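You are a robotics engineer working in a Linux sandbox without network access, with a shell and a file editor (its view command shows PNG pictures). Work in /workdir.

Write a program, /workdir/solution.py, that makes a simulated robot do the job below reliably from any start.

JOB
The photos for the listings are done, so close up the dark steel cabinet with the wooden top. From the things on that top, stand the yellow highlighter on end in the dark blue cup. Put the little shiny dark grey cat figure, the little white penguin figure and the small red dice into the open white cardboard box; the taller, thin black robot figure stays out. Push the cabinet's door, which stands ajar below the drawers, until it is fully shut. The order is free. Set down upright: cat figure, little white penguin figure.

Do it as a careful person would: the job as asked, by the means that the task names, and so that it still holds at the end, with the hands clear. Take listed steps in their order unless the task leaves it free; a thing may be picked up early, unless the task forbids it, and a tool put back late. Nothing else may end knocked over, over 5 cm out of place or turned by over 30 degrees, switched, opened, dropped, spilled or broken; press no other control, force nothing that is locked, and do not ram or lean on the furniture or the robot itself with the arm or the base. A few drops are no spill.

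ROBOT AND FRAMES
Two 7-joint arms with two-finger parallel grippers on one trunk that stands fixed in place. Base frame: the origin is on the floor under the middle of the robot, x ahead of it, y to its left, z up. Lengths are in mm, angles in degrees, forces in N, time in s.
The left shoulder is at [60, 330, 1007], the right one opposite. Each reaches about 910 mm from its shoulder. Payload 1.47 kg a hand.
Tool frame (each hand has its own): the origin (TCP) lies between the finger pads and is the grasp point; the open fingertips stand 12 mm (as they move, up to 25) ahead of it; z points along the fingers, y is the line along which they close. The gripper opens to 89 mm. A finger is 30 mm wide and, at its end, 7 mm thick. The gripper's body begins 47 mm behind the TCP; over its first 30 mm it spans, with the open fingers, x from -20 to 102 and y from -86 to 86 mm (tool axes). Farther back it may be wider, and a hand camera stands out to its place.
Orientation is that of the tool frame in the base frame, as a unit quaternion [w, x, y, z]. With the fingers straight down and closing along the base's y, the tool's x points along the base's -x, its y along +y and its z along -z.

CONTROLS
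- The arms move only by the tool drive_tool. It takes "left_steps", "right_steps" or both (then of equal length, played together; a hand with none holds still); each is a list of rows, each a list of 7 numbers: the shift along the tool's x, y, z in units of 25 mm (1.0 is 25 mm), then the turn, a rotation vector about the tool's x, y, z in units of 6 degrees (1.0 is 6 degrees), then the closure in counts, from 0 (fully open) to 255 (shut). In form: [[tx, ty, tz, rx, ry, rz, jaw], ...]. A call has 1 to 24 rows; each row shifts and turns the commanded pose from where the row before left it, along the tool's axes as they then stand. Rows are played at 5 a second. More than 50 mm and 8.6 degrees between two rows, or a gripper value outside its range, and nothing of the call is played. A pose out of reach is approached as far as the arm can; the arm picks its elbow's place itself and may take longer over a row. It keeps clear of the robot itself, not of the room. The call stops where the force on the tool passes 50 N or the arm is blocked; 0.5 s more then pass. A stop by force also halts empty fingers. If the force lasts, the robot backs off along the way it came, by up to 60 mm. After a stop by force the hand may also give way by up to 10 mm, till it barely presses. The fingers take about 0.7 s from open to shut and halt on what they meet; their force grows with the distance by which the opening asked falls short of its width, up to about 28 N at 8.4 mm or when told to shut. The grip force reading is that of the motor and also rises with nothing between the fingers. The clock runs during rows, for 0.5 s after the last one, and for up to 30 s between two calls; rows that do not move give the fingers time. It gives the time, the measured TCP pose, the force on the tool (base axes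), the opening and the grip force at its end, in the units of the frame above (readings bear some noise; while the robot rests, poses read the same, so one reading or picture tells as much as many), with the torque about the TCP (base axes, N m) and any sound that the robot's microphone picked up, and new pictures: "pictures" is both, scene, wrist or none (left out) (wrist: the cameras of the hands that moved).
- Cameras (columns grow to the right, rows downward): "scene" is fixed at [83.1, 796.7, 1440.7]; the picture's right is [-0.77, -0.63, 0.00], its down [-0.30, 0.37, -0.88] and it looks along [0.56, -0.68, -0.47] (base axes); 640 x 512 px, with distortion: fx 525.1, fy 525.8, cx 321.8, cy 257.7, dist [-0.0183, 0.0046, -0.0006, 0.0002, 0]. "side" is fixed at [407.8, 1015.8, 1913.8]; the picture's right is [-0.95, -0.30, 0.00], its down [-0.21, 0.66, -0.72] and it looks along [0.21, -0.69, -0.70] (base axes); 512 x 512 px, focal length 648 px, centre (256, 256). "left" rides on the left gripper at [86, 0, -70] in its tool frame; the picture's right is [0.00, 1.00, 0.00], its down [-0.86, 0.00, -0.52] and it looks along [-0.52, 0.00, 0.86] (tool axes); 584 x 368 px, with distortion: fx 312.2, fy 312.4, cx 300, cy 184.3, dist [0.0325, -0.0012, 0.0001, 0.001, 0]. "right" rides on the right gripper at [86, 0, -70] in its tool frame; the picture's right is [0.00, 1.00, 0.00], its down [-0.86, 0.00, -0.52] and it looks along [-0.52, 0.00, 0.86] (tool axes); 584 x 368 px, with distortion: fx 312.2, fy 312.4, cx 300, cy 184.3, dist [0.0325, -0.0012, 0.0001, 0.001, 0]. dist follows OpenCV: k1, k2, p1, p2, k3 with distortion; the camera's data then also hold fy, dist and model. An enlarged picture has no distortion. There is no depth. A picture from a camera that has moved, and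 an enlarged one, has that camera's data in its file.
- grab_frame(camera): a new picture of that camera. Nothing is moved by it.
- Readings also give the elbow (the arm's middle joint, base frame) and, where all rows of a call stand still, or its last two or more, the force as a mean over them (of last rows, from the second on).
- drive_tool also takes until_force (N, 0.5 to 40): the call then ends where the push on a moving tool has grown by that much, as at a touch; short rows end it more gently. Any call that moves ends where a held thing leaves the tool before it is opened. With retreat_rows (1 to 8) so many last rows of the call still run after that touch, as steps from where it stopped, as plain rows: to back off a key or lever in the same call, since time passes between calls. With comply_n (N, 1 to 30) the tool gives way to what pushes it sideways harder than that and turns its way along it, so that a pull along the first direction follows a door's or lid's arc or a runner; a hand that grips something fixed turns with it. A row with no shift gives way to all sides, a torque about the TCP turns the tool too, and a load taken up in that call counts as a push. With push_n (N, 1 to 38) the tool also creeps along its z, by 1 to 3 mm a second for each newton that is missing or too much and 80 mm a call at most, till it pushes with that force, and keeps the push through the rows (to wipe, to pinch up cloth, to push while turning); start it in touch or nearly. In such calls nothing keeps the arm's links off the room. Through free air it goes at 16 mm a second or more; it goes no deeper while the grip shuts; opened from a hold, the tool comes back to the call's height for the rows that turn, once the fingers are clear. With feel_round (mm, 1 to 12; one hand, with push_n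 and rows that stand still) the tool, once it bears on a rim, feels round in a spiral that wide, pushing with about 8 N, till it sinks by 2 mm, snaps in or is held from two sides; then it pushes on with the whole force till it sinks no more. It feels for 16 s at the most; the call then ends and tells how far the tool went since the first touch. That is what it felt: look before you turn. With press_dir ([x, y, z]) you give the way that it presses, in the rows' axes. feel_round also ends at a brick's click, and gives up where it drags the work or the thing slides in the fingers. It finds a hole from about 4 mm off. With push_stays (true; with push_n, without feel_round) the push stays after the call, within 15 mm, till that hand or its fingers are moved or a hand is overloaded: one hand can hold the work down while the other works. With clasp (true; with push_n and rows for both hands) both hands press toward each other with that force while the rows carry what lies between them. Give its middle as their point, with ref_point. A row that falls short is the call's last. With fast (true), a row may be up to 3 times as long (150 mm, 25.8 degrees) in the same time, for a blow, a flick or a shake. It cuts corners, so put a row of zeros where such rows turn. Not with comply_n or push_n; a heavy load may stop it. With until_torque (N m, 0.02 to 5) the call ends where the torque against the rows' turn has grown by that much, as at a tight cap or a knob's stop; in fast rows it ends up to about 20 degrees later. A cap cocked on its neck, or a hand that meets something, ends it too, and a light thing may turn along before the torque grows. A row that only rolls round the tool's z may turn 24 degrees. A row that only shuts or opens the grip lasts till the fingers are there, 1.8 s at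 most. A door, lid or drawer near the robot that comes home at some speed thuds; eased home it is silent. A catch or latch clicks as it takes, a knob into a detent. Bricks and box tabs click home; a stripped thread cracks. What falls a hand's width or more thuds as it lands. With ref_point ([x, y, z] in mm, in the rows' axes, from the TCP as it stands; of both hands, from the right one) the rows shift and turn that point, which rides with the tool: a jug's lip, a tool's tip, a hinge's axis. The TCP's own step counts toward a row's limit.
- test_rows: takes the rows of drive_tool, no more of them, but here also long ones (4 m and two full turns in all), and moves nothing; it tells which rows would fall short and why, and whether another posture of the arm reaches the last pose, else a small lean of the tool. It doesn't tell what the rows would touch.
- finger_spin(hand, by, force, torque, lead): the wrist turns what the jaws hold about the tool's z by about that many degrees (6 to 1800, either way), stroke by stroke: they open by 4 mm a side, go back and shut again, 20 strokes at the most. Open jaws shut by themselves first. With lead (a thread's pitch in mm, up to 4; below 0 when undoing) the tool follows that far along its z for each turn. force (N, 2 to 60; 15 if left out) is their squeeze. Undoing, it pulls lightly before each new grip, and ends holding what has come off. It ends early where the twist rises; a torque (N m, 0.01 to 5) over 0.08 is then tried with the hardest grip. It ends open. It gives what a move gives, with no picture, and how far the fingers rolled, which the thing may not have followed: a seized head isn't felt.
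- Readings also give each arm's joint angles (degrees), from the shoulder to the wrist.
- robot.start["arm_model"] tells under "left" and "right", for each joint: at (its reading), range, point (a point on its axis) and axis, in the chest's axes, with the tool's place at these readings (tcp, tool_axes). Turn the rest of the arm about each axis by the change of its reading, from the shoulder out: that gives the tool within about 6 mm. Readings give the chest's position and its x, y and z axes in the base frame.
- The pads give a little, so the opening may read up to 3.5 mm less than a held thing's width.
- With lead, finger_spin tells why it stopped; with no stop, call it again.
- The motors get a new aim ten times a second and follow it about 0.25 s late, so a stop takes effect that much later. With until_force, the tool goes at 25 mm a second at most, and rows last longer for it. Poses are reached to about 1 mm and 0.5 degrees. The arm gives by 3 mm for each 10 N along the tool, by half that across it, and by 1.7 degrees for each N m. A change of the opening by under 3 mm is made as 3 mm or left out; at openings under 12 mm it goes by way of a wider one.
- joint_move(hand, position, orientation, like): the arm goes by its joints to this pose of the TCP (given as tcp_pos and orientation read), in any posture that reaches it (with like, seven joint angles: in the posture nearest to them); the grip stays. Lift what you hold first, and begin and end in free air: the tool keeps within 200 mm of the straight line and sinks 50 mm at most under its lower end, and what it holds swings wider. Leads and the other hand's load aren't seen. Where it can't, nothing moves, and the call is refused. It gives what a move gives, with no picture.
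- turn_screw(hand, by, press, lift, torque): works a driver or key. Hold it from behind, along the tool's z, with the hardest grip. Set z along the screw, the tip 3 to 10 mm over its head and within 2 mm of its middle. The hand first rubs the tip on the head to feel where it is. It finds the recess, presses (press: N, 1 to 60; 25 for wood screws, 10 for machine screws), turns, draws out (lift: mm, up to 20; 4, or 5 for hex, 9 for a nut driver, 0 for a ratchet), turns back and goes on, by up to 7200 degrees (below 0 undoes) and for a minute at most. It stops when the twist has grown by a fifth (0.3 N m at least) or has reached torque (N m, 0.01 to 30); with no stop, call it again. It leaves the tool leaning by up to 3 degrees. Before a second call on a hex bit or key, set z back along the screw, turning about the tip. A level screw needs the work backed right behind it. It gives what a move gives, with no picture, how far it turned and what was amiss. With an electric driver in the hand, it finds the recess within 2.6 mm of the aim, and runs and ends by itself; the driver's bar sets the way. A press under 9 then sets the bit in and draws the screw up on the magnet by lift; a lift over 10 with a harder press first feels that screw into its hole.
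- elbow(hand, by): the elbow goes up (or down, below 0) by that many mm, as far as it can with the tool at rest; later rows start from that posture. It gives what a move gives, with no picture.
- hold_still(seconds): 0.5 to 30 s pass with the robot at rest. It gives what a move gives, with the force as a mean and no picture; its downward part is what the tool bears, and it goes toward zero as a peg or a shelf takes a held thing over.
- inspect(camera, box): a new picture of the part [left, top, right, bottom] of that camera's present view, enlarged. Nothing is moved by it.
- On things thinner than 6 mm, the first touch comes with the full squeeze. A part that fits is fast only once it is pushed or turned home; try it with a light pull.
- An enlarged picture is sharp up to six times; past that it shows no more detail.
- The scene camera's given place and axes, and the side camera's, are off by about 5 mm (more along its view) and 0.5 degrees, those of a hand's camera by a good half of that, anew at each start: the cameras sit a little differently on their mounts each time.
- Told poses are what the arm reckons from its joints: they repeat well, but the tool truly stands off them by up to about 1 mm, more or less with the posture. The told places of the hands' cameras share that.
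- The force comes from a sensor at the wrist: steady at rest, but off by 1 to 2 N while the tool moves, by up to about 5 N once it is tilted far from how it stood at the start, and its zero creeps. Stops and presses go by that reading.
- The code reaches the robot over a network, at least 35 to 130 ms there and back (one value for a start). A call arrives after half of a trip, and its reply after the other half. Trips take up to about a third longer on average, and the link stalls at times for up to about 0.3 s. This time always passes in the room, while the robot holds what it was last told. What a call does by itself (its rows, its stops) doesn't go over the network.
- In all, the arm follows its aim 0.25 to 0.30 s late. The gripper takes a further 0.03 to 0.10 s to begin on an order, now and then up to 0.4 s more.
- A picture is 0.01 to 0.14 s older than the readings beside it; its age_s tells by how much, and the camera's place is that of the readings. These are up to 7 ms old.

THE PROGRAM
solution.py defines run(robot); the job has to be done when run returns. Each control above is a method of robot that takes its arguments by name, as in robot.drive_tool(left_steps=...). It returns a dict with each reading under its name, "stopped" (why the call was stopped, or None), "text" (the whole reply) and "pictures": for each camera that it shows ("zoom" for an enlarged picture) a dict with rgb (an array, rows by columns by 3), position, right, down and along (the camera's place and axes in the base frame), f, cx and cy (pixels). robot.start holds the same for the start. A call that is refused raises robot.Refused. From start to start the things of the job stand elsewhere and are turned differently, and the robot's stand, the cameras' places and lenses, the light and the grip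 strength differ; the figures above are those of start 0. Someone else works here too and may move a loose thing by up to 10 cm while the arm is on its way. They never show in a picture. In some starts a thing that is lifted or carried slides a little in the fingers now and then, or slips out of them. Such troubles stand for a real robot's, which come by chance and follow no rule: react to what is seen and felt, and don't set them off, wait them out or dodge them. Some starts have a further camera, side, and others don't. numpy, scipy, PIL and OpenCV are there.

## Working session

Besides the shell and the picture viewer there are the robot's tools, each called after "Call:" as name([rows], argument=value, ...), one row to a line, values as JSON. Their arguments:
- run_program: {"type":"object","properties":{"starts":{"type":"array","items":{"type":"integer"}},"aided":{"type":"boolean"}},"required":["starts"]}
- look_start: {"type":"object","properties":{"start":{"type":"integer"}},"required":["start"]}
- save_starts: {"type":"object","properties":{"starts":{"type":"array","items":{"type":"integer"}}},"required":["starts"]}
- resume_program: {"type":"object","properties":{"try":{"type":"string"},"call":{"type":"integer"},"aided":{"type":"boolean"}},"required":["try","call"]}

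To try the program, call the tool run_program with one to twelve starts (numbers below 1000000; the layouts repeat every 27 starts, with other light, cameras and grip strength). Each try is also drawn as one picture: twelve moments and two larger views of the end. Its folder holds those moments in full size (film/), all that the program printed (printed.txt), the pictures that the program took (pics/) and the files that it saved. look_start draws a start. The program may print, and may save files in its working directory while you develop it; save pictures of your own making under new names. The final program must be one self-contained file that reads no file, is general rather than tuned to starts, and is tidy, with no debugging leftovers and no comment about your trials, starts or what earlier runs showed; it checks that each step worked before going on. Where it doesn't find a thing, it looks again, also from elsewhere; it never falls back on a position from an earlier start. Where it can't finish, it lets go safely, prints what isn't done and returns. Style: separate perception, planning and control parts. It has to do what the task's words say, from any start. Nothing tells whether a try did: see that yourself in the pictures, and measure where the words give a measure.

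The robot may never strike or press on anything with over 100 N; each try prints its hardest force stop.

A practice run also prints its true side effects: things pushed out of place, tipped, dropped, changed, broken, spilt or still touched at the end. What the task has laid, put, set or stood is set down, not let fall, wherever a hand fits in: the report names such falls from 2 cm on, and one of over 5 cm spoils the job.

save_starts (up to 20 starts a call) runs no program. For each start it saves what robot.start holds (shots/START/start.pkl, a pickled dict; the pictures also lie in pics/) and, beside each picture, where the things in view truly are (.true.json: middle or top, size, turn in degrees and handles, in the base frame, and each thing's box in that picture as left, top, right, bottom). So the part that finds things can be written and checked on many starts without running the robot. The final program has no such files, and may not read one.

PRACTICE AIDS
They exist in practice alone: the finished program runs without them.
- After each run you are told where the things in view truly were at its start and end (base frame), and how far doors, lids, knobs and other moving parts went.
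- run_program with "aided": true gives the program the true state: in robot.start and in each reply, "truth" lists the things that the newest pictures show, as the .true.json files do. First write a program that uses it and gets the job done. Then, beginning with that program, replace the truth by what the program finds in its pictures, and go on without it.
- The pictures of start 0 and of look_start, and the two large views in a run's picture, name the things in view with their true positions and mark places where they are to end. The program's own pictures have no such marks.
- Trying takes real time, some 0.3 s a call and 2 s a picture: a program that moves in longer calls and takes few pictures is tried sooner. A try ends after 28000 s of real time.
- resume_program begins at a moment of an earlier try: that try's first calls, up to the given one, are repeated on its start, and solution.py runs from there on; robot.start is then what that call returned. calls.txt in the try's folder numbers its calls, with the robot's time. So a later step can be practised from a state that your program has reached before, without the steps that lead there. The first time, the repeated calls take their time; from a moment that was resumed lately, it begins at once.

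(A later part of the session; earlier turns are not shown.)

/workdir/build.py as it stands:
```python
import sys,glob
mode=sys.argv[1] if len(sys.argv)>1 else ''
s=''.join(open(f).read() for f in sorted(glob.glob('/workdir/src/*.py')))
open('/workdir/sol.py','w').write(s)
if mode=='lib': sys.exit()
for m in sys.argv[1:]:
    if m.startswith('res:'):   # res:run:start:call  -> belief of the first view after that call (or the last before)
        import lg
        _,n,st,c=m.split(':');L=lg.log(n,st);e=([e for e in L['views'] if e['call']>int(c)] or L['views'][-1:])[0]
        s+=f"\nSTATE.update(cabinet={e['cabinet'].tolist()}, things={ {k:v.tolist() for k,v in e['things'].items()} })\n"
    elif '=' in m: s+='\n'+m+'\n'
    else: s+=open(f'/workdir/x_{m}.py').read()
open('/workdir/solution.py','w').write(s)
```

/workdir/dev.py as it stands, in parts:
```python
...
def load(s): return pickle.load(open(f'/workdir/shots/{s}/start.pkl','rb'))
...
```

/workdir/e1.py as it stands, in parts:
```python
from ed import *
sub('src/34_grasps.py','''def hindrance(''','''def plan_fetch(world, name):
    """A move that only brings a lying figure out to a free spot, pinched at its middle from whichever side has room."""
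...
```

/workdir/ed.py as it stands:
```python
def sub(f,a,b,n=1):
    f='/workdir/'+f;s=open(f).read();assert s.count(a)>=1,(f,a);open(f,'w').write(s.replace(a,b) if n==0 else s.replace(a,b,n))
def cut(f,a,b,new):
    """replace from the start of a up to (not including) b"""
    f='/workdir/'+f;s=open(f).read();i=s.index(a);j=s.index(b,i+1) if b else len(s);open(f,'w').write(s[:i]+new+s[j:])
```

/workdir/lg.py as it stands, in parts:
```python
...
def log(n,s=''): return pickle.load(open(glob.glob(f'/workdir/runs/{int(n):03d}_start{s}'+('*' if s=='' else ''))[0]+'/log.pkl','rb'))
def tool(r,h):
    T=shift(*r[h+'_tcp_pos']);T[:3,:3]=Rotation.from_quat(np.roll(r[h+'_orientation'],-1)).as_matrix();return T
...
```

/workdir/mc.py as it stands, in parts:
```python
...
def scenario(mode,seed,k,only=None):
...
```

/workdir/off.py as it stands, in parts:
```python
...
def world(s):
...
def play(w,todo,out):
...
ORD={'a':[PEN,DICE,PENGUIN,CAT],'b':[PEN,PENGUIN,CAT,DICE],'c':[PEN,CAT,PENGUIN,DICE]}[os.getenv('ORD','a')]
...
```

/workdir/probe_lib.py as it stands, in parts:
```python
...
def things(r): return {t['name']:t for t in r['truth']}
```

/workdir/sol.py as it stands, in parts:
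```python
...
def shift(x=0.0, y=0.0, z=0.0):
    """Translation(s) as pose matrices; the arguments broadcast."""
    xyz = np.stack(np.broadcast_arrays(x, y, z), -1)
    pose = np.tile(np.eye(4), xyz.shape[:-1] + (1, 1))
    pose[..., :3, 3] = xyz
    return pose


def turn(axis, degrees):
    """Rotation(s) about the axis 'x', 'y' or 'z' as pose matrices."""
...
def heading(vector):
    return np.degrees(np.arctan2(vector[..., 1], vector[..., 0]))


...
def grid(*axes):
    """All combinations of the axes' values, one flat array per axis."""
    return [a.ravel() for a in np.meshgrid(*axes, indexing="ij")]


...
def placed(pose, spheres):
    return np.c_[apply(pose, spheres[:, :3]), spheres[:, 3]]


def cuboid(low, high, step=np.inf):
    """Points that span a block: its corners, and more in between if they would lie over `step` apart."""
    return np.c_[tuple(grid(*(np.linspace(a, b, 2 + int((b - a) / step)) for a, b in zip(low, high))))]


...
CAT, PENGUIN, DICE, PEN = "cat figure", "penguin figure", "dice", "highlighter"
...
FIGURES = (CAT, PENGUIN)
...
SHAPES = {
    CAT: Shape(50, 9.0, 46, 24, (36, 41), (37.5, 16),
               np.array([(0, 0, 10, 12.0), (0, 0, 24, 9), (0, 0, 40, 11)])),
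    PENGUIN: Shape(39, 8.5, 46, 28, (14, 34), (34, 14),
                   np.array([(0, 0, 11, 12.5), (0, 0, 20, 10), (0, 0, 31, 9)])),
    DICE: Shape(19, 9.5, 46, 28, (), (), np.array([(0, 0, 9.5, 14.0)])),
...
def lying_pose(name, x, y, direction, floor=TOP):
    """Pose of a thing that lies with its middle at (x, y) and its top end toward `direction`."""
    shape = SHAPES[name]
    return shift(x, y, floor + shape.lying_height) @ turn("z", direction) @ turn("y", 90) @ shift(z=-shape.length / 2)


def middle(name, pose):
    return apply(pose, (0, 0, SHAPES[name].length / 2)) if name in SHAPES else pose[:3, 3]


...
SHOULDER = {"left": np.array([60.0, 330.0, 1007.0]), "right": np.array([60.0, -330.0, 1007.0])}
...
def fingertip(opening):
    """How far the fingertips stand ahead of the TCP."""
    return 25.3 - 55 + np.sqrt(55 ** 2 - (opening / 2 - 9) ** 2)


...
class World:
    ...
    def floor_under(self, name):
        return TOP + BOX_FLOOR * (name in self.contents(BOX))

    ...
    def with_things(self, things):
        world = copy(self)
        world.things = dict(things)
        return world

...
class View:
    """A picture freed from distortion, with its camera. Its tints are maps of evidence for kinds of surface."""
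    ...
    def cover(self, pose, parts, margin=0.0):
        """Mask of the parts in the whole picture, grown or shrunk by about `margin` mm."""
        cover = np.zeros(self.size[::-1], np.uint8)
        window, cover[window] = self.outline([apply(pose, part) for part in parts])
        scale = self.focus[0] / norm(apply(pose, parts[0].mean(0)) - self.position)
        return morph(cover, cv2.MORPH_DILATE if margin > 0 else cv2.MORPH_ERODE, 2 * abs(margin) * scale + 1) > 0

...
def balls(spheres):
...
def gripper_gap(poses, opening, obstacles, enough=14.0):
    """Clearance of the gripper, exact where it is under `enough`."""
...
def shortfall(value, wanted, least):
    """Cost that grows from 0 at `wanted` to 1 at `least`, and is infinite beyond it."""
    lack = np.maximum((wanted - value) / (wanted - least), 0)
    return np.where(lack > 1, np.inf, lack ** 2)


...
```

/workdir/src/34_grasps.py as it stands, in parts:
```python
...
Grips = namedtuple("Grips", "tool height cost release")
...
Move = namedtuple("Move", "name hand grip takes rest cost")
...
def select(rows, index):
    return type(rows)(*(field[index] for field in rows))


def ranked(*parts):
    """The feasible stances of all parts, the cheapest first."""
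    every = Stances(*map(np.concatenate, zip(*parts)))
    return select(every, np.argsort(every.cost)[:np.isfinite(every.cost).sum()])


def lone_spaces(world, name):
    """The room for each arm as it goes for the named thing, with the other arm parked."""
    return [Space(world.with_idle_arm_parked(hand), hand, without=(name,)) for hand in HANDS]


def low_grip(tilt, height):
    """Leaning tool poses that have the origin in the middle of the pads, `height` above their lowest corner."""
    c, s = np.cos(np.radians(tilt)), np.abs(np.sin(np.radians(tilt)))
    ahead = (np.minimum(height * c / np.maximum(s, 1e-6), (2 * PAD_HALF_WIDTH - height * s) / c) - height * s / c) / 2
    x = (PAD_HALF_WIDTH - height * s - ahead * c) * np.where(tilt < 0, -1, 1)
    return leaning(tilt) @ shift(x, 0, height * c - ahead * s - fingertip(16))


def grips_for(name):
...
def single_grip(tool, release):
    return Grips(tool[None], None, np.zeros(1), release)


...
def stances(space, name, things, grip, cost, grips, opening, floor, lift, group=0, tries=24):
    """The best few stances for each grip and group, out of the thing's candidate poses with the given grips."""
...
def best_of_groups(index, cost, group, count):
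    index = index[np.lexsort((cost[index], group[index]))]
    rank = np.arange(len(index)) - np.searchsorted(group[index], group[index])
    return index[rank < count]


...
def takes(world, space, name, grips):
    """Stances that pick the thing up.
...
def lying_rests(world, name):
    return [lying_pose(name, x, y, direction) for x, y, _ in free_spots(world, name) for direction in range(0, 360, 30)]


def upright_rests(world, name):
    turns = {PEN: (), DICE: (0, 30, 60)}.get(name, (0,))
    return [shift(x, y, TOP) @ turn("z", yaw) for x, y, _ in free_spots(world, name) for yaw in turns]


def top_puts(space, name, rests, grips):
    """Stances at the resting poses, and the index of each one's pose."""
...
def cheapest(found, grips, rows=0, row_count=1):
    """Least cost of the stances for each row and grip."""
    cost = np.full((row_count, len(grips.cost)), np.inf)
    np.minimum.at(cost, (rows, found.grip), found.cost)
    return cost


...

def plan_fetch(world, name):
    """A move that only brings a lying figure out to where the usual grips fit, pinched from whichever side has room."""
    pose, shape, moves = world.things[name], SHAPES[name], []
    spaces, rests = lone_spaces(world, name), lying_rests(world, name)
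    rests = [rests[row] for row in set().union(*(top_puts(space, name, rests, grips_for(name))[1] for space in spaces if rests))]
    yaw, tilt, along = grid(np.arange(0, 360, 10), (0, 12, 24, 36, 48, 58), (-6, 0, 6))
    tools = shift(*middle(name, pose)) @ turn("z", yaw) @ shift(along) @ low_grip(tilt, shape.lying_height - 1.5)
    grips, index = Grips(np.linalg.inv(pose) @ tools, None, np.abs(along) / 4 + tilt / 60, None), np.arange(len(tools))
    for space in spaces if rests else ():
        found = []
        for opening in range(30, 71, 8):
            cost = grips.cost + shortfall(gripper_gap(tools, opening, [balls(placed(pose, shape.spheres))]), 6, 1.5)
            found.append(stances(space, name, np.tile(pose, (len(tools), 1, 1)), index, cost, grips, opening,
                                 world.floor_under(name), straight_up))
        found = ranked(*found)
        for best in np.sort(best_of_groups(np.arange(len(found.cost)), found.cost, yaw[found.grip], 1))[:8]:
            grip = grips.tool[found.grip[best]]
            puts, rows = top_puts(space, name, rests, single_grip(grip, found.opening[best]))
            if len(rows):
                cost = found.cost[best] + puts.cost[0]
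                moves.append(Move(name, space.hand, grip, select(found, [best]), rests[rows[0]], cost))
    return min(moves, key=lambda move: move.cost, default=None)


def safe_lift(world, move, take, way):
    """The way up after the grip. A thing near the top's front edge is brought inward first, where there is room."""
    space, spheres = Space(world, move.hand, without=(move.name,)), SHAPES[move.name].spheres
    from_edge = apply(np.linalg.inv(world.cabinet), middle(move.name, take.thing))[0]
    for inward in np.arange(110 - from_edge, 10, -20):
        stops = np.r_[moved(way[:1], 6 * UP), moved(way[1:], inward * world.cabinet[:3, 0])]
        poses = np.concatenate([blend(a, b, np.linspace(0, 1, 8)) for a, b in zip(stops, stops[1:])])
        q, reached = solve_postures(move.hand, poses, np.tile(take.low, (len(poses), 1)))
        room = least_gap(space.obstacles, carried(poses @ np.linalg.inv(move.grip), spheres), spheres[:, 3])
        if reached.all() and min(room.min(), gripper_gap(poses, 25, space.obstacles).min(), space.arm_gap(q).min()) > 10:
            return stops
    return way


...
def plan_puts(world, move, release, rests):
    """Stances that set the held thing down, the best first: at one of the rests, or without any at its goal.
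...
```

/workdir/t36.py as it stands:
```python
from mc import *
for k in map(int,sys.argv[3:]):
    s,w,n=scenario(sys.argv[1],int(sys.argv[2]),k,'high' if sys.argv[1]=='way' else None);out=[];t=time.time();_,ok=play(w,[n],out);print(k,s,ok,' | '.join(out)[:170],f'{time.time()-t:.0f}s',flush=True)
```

View /workdir/v/a.png

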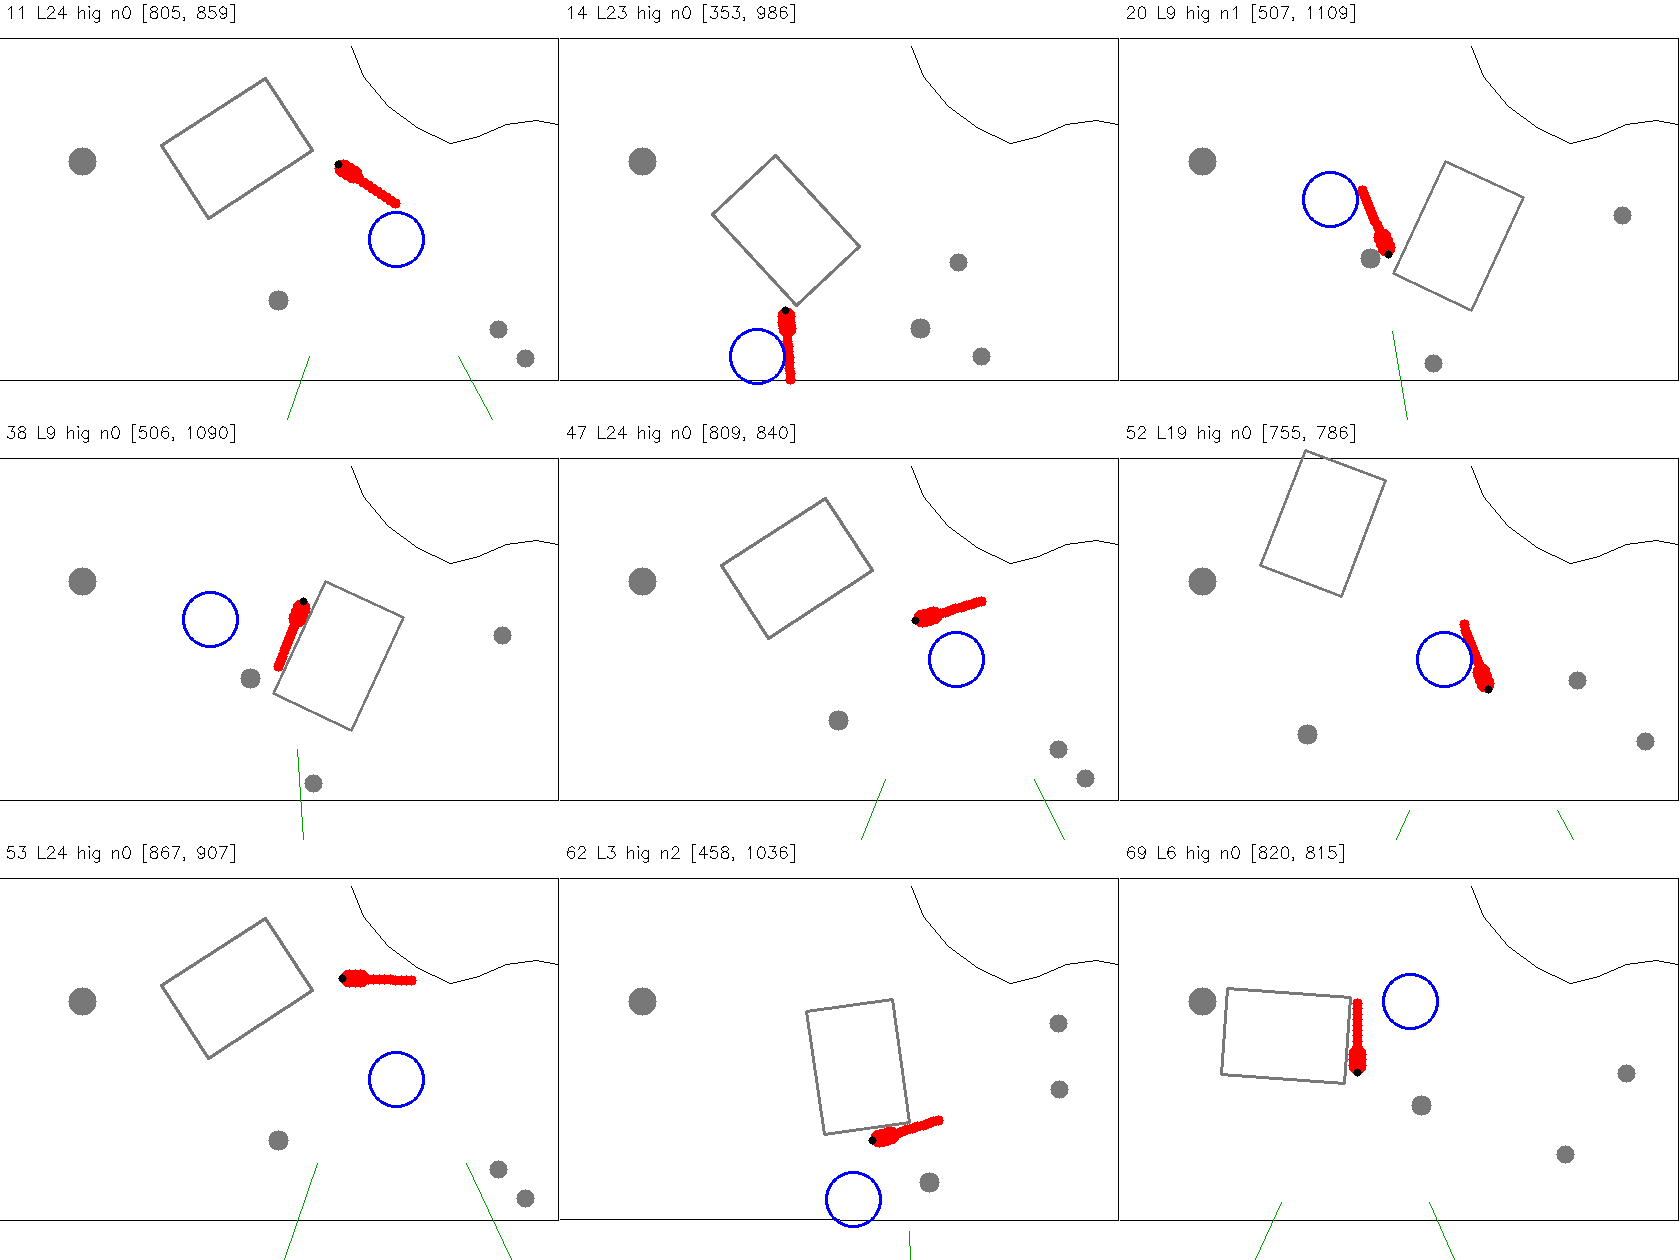

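```bash
cd /workdir && OMP_NUM_THREADS=1 python3 - <<'E'
from mc import *
s,w,n=scenario('near',2,57)
grips=grips_for(n);spaces=lone_spaces(w,n);rests=upright_rests(w,n)+lying_rests(w,n)
puts=[top_puts(sp,n,rests,grips) for sp in spaces]
A=np.concatenate([cheapest(f,grips,rows,len(rests)) for f,rows in puts],1);G=len(grips.cost)
for r in range(7,len(rests)):
    g=np.flatnonzero(np.isfinite(A[r]))
    if len(g) and r<7+36: print(r,middle(n,rests[r])[:2].round(),round(heading(rests[r][:3,2])),[('lr'[i//G]+str(i%G)) for i in g])
m=plan_fetch(w,n);print(m.rest[:3,2:],m.hand)
w2=w.with_things({k:v for k,v in w.things.items() if k!=n});p=plan_puts(w2,m,24,[m.rest]);w.things[n]=p.thing[0];print(p.thing[0])
for sp in lone_spaces(w,n): print(np.unique(takes(w,sp,n,grips).grip))
E
```

```text
7 [759.  80.] 0 ['l14', 'l16', 'l21', 'l23', 'l25', 'l27', 'l28', 'l30', 'l35', 'l37', 'l39', 'l41', 'r14', 'r25', 'r27', 'r28', 'r37', 'r39', 'r41']
8 [759.  80.] 30 ['l14', 'l23', 'l25', 'l27', 'l28', 'l30', 'l35', 'l37', 'l39', 'l41', 'r14', 'r23', 'r25', 'r27', 'r28', 'r37', 'r39', 'r41']
9 [759.  80.] 60 ['r14', 'r23', 'r25', 'r27', 'r28', 'r37']
10 [759.  80.] 90 ['l24', 'l38']
11 [759.  80.] 120 ['l15', 'l17', 'l20', 'l22', 'l24', 'l26', 'l29', 'l31', 'l34', 'l36', 'l38', 'l40']
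12 [759.  80.] 150 ['l15', 'l17', 'l20', 'l22', 'l24', 'l26', 'l29', 'l31', 'l34', 'l36', 'l38', 'l40']
13 [759.  80.] 180 ['l15', 'l17', 'l20', 'l22', 'l24', 'l26', 'l29', 'l31', 'l34', 'l36', 'l38', 'l40', 'r15', 'r22', 'r24', 'r26', 'r29', 'r36', 'r38', 'r40']
14 [759.  80.] -150 ['l15', 'l17', 'l20', 'l22', 'l24', 'l26', 'l29', 'l31', 'l34', 'l36', 'l38', 'l40', 'r15', 'r22', 'r24', 'r26', 'r29', 'r36', 'r38', 'r40']
15 [759.  80.] -120 ['r15', 'r22', 'r29', 'r36', 'r38', 'r40']
16 [759.  80.] -90 ['l25', 'l39']
17 [759.  80.] -60 ['l14', 'l16', 'l21', 'l23', 'l25', 'l27', 'l28', 'l30', 'l35', 'l37', 'l39', 'l41']
18 [759.  80.] -30 ['l14', 'l16', 'l21', 'l23', 'l25', 'l27', 'l28', 'l30', 'l35', 'l37', 'l39', 'l41']
19 [759.   0.] 0 ['l14', 'l23', 'l25', 'l27', 'l28', 'l30', 'l35', 'l37', 'l39', 'l41', 'r14', 'r23', 'r25', 'r27', 'r28', 'r30', 'r35', 'r37', 'r39', 'r41']
20 [759.   0.] 30 ['l14', 'l25', 'l27', 'l28', 'l37', 'l39', 'l41', 'r23', 'r25', 'r27', 'r30', 'r35', 'r39', 'r41']
22 [759.   0.] 90 ['l26', 'l40']
23 [759.   0.] 120 ['l15', 'l17', 'l20', 'l22', 'l24', 'l26', 'l29', 'l36', 'l38', 'l40']
24 [759.   0.] 150 ['l15', 'l17', 'l20', 'l22', 'l24', 'l26', 'l29', 'l36', 'l38', 'l40', 'r15', 'r22', 'r24', 'r26', 'r29', 'r38', 'r40']
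25 [759.   0.] 180 ['l15', 'l17', 'l20', 'l22', 'l24', 'l26', 'l29', 'l36', 'l38', 'l40', 'r15', 'r17', 'r20', 'r22', 'r24', 'r26', 'r29', 'r36', 'r38', 'r40']
26 [759.   0.] -150 ['l15', 'l22', 'l24', 'l26', 'l29', 'l38', 'l40', 'r17', 'r20', 'r24', 'r26', 'r36', 'r38', 'r40']
28 [759.   0.] -90 ['l27', 'l41']
29 [759.   0.] -60 ['l14', 'l23', 'l25', 'l27', 'l28', 'l37', 'l39', 'l41']
30 [759.   0.] -30 ['l14', 'l23', 'l25', 'l27', 'l28', 'l30', 'l35', 'l37', 'l39', 'l41', 'r14', 'r25', 'r27', 'r28', 'r37', 'r39', 'r41']
31 [759. 160.] 0 ['l14', 'l16', 'l21', 'l23', 'l25', 'l27', 'l28', 'l30', 'l35', 'l37', 'l39', 'l41', 'r27', 'r39', 'r41']
32 [759. 160.] 30 ['l14', 'l16', 'l21', 'l23', 'l25', 'l27', 'l28', 'l30', 'l35', 'l37', 'l39', 'l41', 'r25', 'r27', 'r28', 'r39', 'r41']
33 [759. 160.] 60 ['l14', 'l23', 'l25', 'l27', 'l28', 'l37', 'l39', 'l41', 'r25', 'r27', 'r39', 'r41']
34 [759. 160.] 90 ['l22', 'l29', 'l36', 'l38']
35 [759. 160.] 120 ['l17', 'l20', 'l22', 'l29', 'l31', 'l34', 'l36', 'l38']
36 [759. 160.] 150 ['l15', 'l17', 'l20', 'l22', 'l24', 'l26', 'l29', 'l31', 'l34', 'l36', 'l38', 'l40']
37 [759. 160.] 180 ['l15', 'l17', 'l20', 'l22', 'l24', 'l26', 'l29', 'l31', 'l34', 'l36', 'l38', 'l40', 'r24', 'r26', 'r40']
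38 [759. 160.] -150 ['l15', 'l17', 'l20', 'l22', 'l24', 'l26', 'l29', 'l31', 'l34', 'l36', 'l38', 'l40', 'r15', 'r24', 'r26', 'r38', 'r40']
39 [759. 160.] -120 ['l15', 'l22', 'l24', 'l26', 'l29', 'l36', 'l38', 'l40', 'r24', 'r26', 'r38', 'r40']
40 [759. 160.] -90 ['l14', 'l23', 'l25', 'l37']
41 [759. 160.] -60 ['l14', 'l16', 'l21', 'l23', 'l25', 'l30', 'l35', 'l37']
42 [759. 160.] -30 ['l14', 'l16', 'l21', 'l23', 'l25', 'l27', 'l28', 'l30', 'l35', 'l37', 'l39', 'l41']
[[  0.5 746.5]
 [ -0.9 101.7]
 [  0.  939. ]] right
[[  0.    0.9   0.5 746.5]
 [ -0.    0.5  -0.9 101.7]
 [ -1.    0.    0.  939. ]
 [  0.    0.    0.    1. ]]
[14 16 21 23 25 27 28 30 35 37 39 41]
[]
```

```bash
cd /workdir && python3 - <<'E'
from ed import *
sub('src/34_grasps.py','for direction in range(0, 360, 30)]','for direction in range(0, 360, 15)]')
E
python3 build.py lib; export OMP_NUM_THREADS=1; python3 t36.py near 2 57 2 48; cat > t38.py <<'E'
from off import *
# a figure that has fallen over at its own place, in every direction
R=np.random.default_rng(0)
for s in range(int(sys.argv[1]),27,2):
    w0=world(s)
    if w0.cabinet[0,3]<540 or abs(heading(w0.cabinet[:3,0]))>10: continue
    for n in FIGURES:
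        w1,_=play(w0.with_things(w0.things),ORD[1:ORD.index(n)],[]);del w1.things[PEN];res=''
        for d in range(0,360,60):
            w=w1.with_things(w1.things);c=w.things[n][:2,3]+R.normal(size=2)*15;w.things[n]=lying_pose(n,*c,d);out=[]
            _,ok=play(w,[n],out);res+=f" {d}:{sum('*' in o for o in out) if ok else 'X'}{'F'*('F' in out)}{'N'*('N' in out)}"
        print(s,n[:3],w0.cabinet[:2,3].round(),res,flush=True)
E
(timeout 500 python3 t38.py 0 > v/o0.txt 2>&1 & timeout 500 python3 t38.py 1 > v/o1.txt 2>&1; wait); cat v/o0.txt v/o1.txt
```

```text
57 14 False F | cat r* 2.3 t58,58 | F | cat l* 0.4 t24,24 | F | cat l* 0.4 t24,24 | F | cat l* 0.4 t24,24 | F | cat l* 0.4 t24,24 | F | cat l* 0.4 t24,24 | F | cat l* 0.4 t24,24 | F  25s
2 13 True F | cat r* 0.6 t36,36 | cat r* 14.1 t49,-42 | cat l 2.7 t41,41 3s
48 1 True F | pen r* 0.6 t36,36 | pen l* 13.0 t48,-42 | pen l 3.1 t55,55 4s
0 cat [559. 170.]  0:3F 60:1 120:1 180:1 240:2 300:2
0 pen [559. 170.]  0:2 60:3F 120:1 180:1 240:2F 300:2
4 cat [609. 120.]  0:2F 60:2F 120:0 180:1F 240:2F 300:1
4 pen [609. 120.]  0:2F 60:0 120:0 180:0 240:1 300:1
6 cat [ 559. -130.]  0:1 60:1 120:1 180:1 240:1 300:1
6 pen [ 559. -130.]  0:1 60:1 120:0 180:0 240:1 300:1
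10 cat [559. -30.]  0:1 60:1 120:1 180:1 240:1 300:1
10 pen [559. -30.]  0:1 60:1 120:0 180:1 240:2F 300:1
14 cat [609. 120.]  0:XF 60:2F 120:1 180:1 240:XF 300:XF
14 pen [609. 120.]  0:2 60:1 120:1 180:1 240:1 300:2
18 cat [609.  20.]  0:1 60:2 120:0 180:0 240:1 300:2
18 pen [609.  20.]  0:1F 60:1 120:0 180:1F 240:2 300:1
22 cat [559. 170.]  0:2 60:3F 120:1 180:1 240:2F 300:2F
22 pen [559. 170.]  0:2 60:2 120:1 180:1 240:1 300:2
24 cat [559. 120.]  0:1 60:1 120:0 180:0 240:1 300:1
24 pen [559. 120.]  0:XF 60:0 120:0 180:1 240:1 300:2F
26 cat [559.  70.]  0:1 60:1 120:0 180:0 240:1 300:1
26 pen [559.  70.]  0:1 60:2F 120:0 180:1 240:2F 300:2
1 cat [559.  70.]  0:2 60:1 120:1 180:1 240:1 300:1
1 pen [559.  70.]  0:3F 60:2F 120:1 180:1 240:3F 300:2
7 cat [559.  70.]  0:2 60:1 120:1 180:1 240:1 300:2
7 pen [559.  70.]  0:2 60:2F 120:1 180:1 240:3F 300:2
11 cat [559. -30.]  0:2F 60:1 120:0 180:1F 240:1 300:2
11 pen [559. -30.]  0:1 60:1 120:0 180:0 240:1 300:1
13 cat [559. -30.]  0:3F 60:3F 120:1 180:1 240:3F 300:2
13 pen [559. -30.]  0:2 60:2 120:1 180:1 240:1 300:1
15 cat [ 559. -130.]  0:1 60:1 120:1 180:0 240:0 300:1
15 pen [ 559. -130.]  0:1 60:1 120:0 180:0 240:1 300:1
17 cat [609. 120.]  0:2 60:1 120:1 180:1 240:1 300:2
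17 pen [609. 120.]  0:XF 60:XF 120:1 180:1 240:3F 300:XF
19 cat [559.  70.]  0:3F 60:1 120:1 180:2F 240:2 300:3F
19 pen [559.  70.]  0:2 60:2 120:1 180:1 240:2 300:2
21 cat [559. -30.]  0:1 60:1 120:1 180:3F 240:2 300:2
21 pen [559. -30.]  0:2 60:1 120:1 180:1 240:2 300:2
```

```bash
cd /workdir && python3 - <<'E'
from ed import *
cut('src/34_grasps.py','def plan_fetch(','def safe_lift(','''def plan_fetch(world, name):
    """A move that pinches a lying figure from whichever side has room, and lays it on a free spot.

    It turns the figure's head toward the robot as far as it can, since it is easiest to stand up that way.
    """
    pose, shape, rests, moves = world.things[name], SHAPES[name], lying_rests(world, name), []
    yaw, tilt, along = grid(np.arange(0, 360, 10), (0, 12, 24, 36, 48, 58), (-6, 0, 6))
    tools = shift(*middle(name, pose)) @ turn("z", yaw) @ shift(along) @ low_grip(tilt, shape.lying_height - 1.5)
    grips, index = Grips(np.linalg.inv(pose) @ tools, None, np.abs(along) / 4 + tilt / 60, None), np.arange(len(tools))
    for space in lone_spaces(world, name) if rests else ():
        found = []
        for opening in range(30, 71, 8):
            cost = grips.cost + shortfall(gripper_gap(tools, opening, [balls(placed(pose, shape.spheres))]), 6, 1.5)
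            found.append(stances(space, name, np.tile(pose, (len(tools), 1, 1)), index, cost, grips, opening,
                                 world.floor_under(name), straight_up))
        found = ranked(*found)
        for take in best_of_groups(np.arange(len(found.cost)), found.cost, yaw[found.grip] // 20, 1):
            grip = grips.tool[found.grip[take]]
            puts, rows = top_puts(space, name, rests, single_grip(grip, found.opening[take]))
            outward = heading(puts.thing[:, :3, 3] - SHOULDER[space.hand])
            costs = found.cost[take] + puts.cost + 5 * np.cos(np.radians(heading(puts.thing[:, :3, 2]) - outward))
            moves += [Move(name, space.hand, grip, select(found, [take]), rests[row], cost) for row, cost in zip(rows, costs)]
    return min(moves, key=lambda move: move.cost, default=None)


''')
sub('src/34_grasps.py','for direction in range(0, 360, 15)]','for direction in range(0, 360, 20)]')
E
python3 build.py lib; export OMP_NUM_THREADS=1; python3 t36.py near 2 57 2 48
(timeout 550 python3 t38.py 0 > v/o0.txt 2>&1 & timeout 550 python3 t38.py 1 > v/o1.txt 2>&1; wait); cat v/o0.txt v/o1.txt | grep -E "X|F|3"
```

```text
57 14 True F | cat r* -0.3 t58,58 | F | cat l* -3.4 t48,48 | cat l* 9.8 t48,-42 | cat l 1.8 t55,55 3s
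2 13 True F | cat r* -4.1 t48,48 | cat r* 10.7 t48,-42 | cat l 2.7 t41,41 2s
48 1 True F | pen l* -4.1 t48,48 | pen l* 11.1 t48,-42 | pen l 3.1 t55,55 3s
0 cat [559. 170.]  0:2F 60:1 120:1 180:1 240:2 300:2
0 pen [559. 170.]  0:2 60:2F 120:1 180:1 240:2F 300:2
4 cat [609. 120.]  0:1F 60:1F 120:0 180:1F 240:1F 300:1
4 pen [609. 120.]  0:1F 60:0 120:0 180:0 240:1 300:1
6 cat [ 559. -130.]  0:1 60:1 120:1 180:1 240:1 300:1
6 pen [ 559. -130.]  0:1 60:1 120:0 180:0 240:1 300:1
10 cat [559. -30.]  0:1 60:2 120:1 180:1 240:1 300:1
10 pen [559. -30.]  0:1 60:1 120:0 180:1 240:2F 300:1
14 cat [609. 120.]  0:2F 60:2F 120:1 180:1 240:3F 300:3F
14 pen [609. 120.]  0:2 60:1 120:1 180:1 240:1 300:2
18 cat [609.  20.]  0:2 60:3 120:0 180:0 240:1 300:2
18 pen [609.  20.]  0:1F 60:1 120:0 180:1F 240:2F 300:2F
22 cat [559. 170.]  0:2 60:2F 120:1 180:1 240:2F 300:2F
22 pen [559. 170.]  0:2 60:2 120:1 180:1 240:1 300:2
24 cat [559. 120.]  0:1 60:1 120:0 180:0 240:1 300:1
24 pen [559. 120.]  0:XF 60:0 120:0 180:1 240:1 300:1F
26 cat [559.  70.]  0:2 60:1 120:0 180:0 240:1 300:1
26 pen [559.  70.]  0:1 60:1F 120:0 180:1 240:1F 300:2
1 cat [559.  70.]  0:2 60:1 120:1 180:1 240:1 300:1
1 pen [559.  70.]  0:2F 60:2F 120:1 180:1 240:2F 300:2
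7 cat [559.  70.]  0:2 60:1 120:1 180:1 240:1 300:2
7 pen [559.  70.]  0:3 60:2F 120:1 180:1 240:3F 300:2
11 cat [559. -30.]  0:1F 60:1 120:0 180:1F 240:2 300:2
11 pen [559. -30.]  0:1 60:1 120:0 180:0 240:1 300:1
13 cat [559. -30.]  0:2F 60:2F 120:1 180:1 240:2F 300:2
13 pen [559. -30.]  0:2 60:2 120:1 180:1 240:1 300:1
15 cat [ 559. -130.]  0:1 60:1 120:1 180:0 240:0 300:1
15 pen [ 559. -130.]  0:1 60:1 120:0 180:0 240:1 300:1
17 cat [609. 120.]  0:2 60:1 120:1 180:1 240:1 300:2
17 pen [609. 120.]  0:3F 60:2F 120:1 180:1 240:2F 300:3F
19 cat [559.  70.]  0:2F 60:1 120:1 180:2F 240:2 300:2F
19 pen [559.  70.]  0:2 60:2 120:1 180:1 240:2 300:2
21 cat [559. -30.]  0:1 60:1 120:1 180:2F 240:2 300:2
21 pen [559. -30.]  0:2 60:1 120:1 180:1 240:2 300:2
```

```bash
cd /workdir && cat > t39.py <<'E'
from lg import *
import re
items=[]
for line in '''016_start27 l 0.3 0.5 5.6 0.2 -0.3 -0.2
016_start40 l -1.2 0.9 -1.9 -0.2 0.3 0.2
016_start48 l 2.2 -0.6 -2.5 -0.3 0.3 -0.4
017_start58 l -0.9 -0.3 0.3 0 0.2 -0.1
017_start61 l 0.6 -0.3 -2 0.3 0.2 0.1
017_start64 l -1 1.5 -2.7 0.2 0.1 0
017_start64 r -0.1 -1 2.8 0 0.1 -0.2
017_start68 l 1.1 -1.9 4 0.2 -0.1 -0.3
016_start33 l 0.8 0.1 2 -0.1 -0.1 0
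016_start44 l -0.1 -2.3 -1.3 0.3 -0.1 -0.1
016_start51 l -1.4 -1 3 0.2 0.1 -0.2
017_start59 l -1 0 -1.8 -0.1 -0.1 0.2
017_start63 l -0.7 2.8 3.3 0 -0.2 0.2
017_start66 l -1 -0.4 3.8 -0.1 0.1 0.5
017_start66 r -1.6 -0.6 1.6 0.1 0 0.2'''.split('\n'):
    d,h,*x=line.split();h=dict(l='left',r='right')[h];x=np.array(x,float);L=pickle.load(open(f'runs/{d}/log.pkl','rb'));c={0:0,1:0}
    for e in L['views']:
        if e['camera']!=h or not e['call']: continue
        o=L['log'][e['call']-1]['reply'][h+'_gripper_width'];k=int(o>1)
        if 1<o<35 or c[k]>=2+k: continue
        c[k]+=1;v=View(e['picture']);v.position=v.position+x[:3]@v.axes;v.axes=Rotation.from_rotvec(np.radians(x[3:])).as_matrix()@v.axes
        items.append((d+h[0],v,e['tool'],o,np.log(v.rgb.mean(2)+20)));v.tints=None
pickle.dump(items,open('v/fing.pkl','wb'))
E
python3 t39.py; cat > t40.py <<'E'
from lg import *
items=pickle.load(open('v/fing.pkl','rb'))
def parts(o,p):
    a,yi,yo,zt,bx,by,bz=p;tip,half=fingertip(o),o/2
    one=[cuboid((-a,half+yi,tip-30),(a,half+yo,tip-zt)),cuboid((-bx,half+2,tip-30),(bx,half+by,tip-bz))]
    return one+[q*(1,-1,1) for q in one]
def sc(p,which):
    t=0
    for _,v,tool,o,g in items:
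        if (o>1)!=which: continue
        m=v.cover(tool,parts(o,p)).astype(np.float32)
        e=(cv2.GaussianBlur(m,(0,0),2.6)-cv2.GaussianBlur(m,(0,0),1.3))[200:275];t+=((e-e.mean())*g[200:275]).sum()
    return t
for which in (0,1):
    x=np.array([13.4,0,5.9,0.8,5,13.1,9.3]);print(sc(x,which))
    for size in (1.5,-0.7): x=minimize(lambda p:-sc(p,which),x,method='Nelder-Mead',options=dict(initial_simplex=x+np.r_[np.zeros((1,7)),size*np.eye(7)],xatol=0.1,fatol=np.inf)).x
    print(which,x,sc(x,which))
ims=[]
for it in items[2::9][:6]:
    _,v,tool,o,g=it;im=np.clip(v.rgb*1.5,0,255).astype(np.uint8);m=v.cover(tool,parts(o,x)).astype(np.uint8);im[m>cv2.erode(m,np.ones((3,3)))]=(255,0,0);ims.append(cv2.resize(im[190:330,170:430],None,fx=2.4,fy=2.4))
cv2.imwrite('v/a.png',np.vstack([np.hstack(ims[:3]),np.hstack(ims[3:6])])[...,::-1])
E
python3 t40.py
```

```text
1794.2765
0 [14.1 -0.4  6.   0.7  5.2 13.4  9.4] 1910.7537
1379.3938
1 [14.   0.9  8.   0.2  4.8 15.7  8.5] 3144.2751
```

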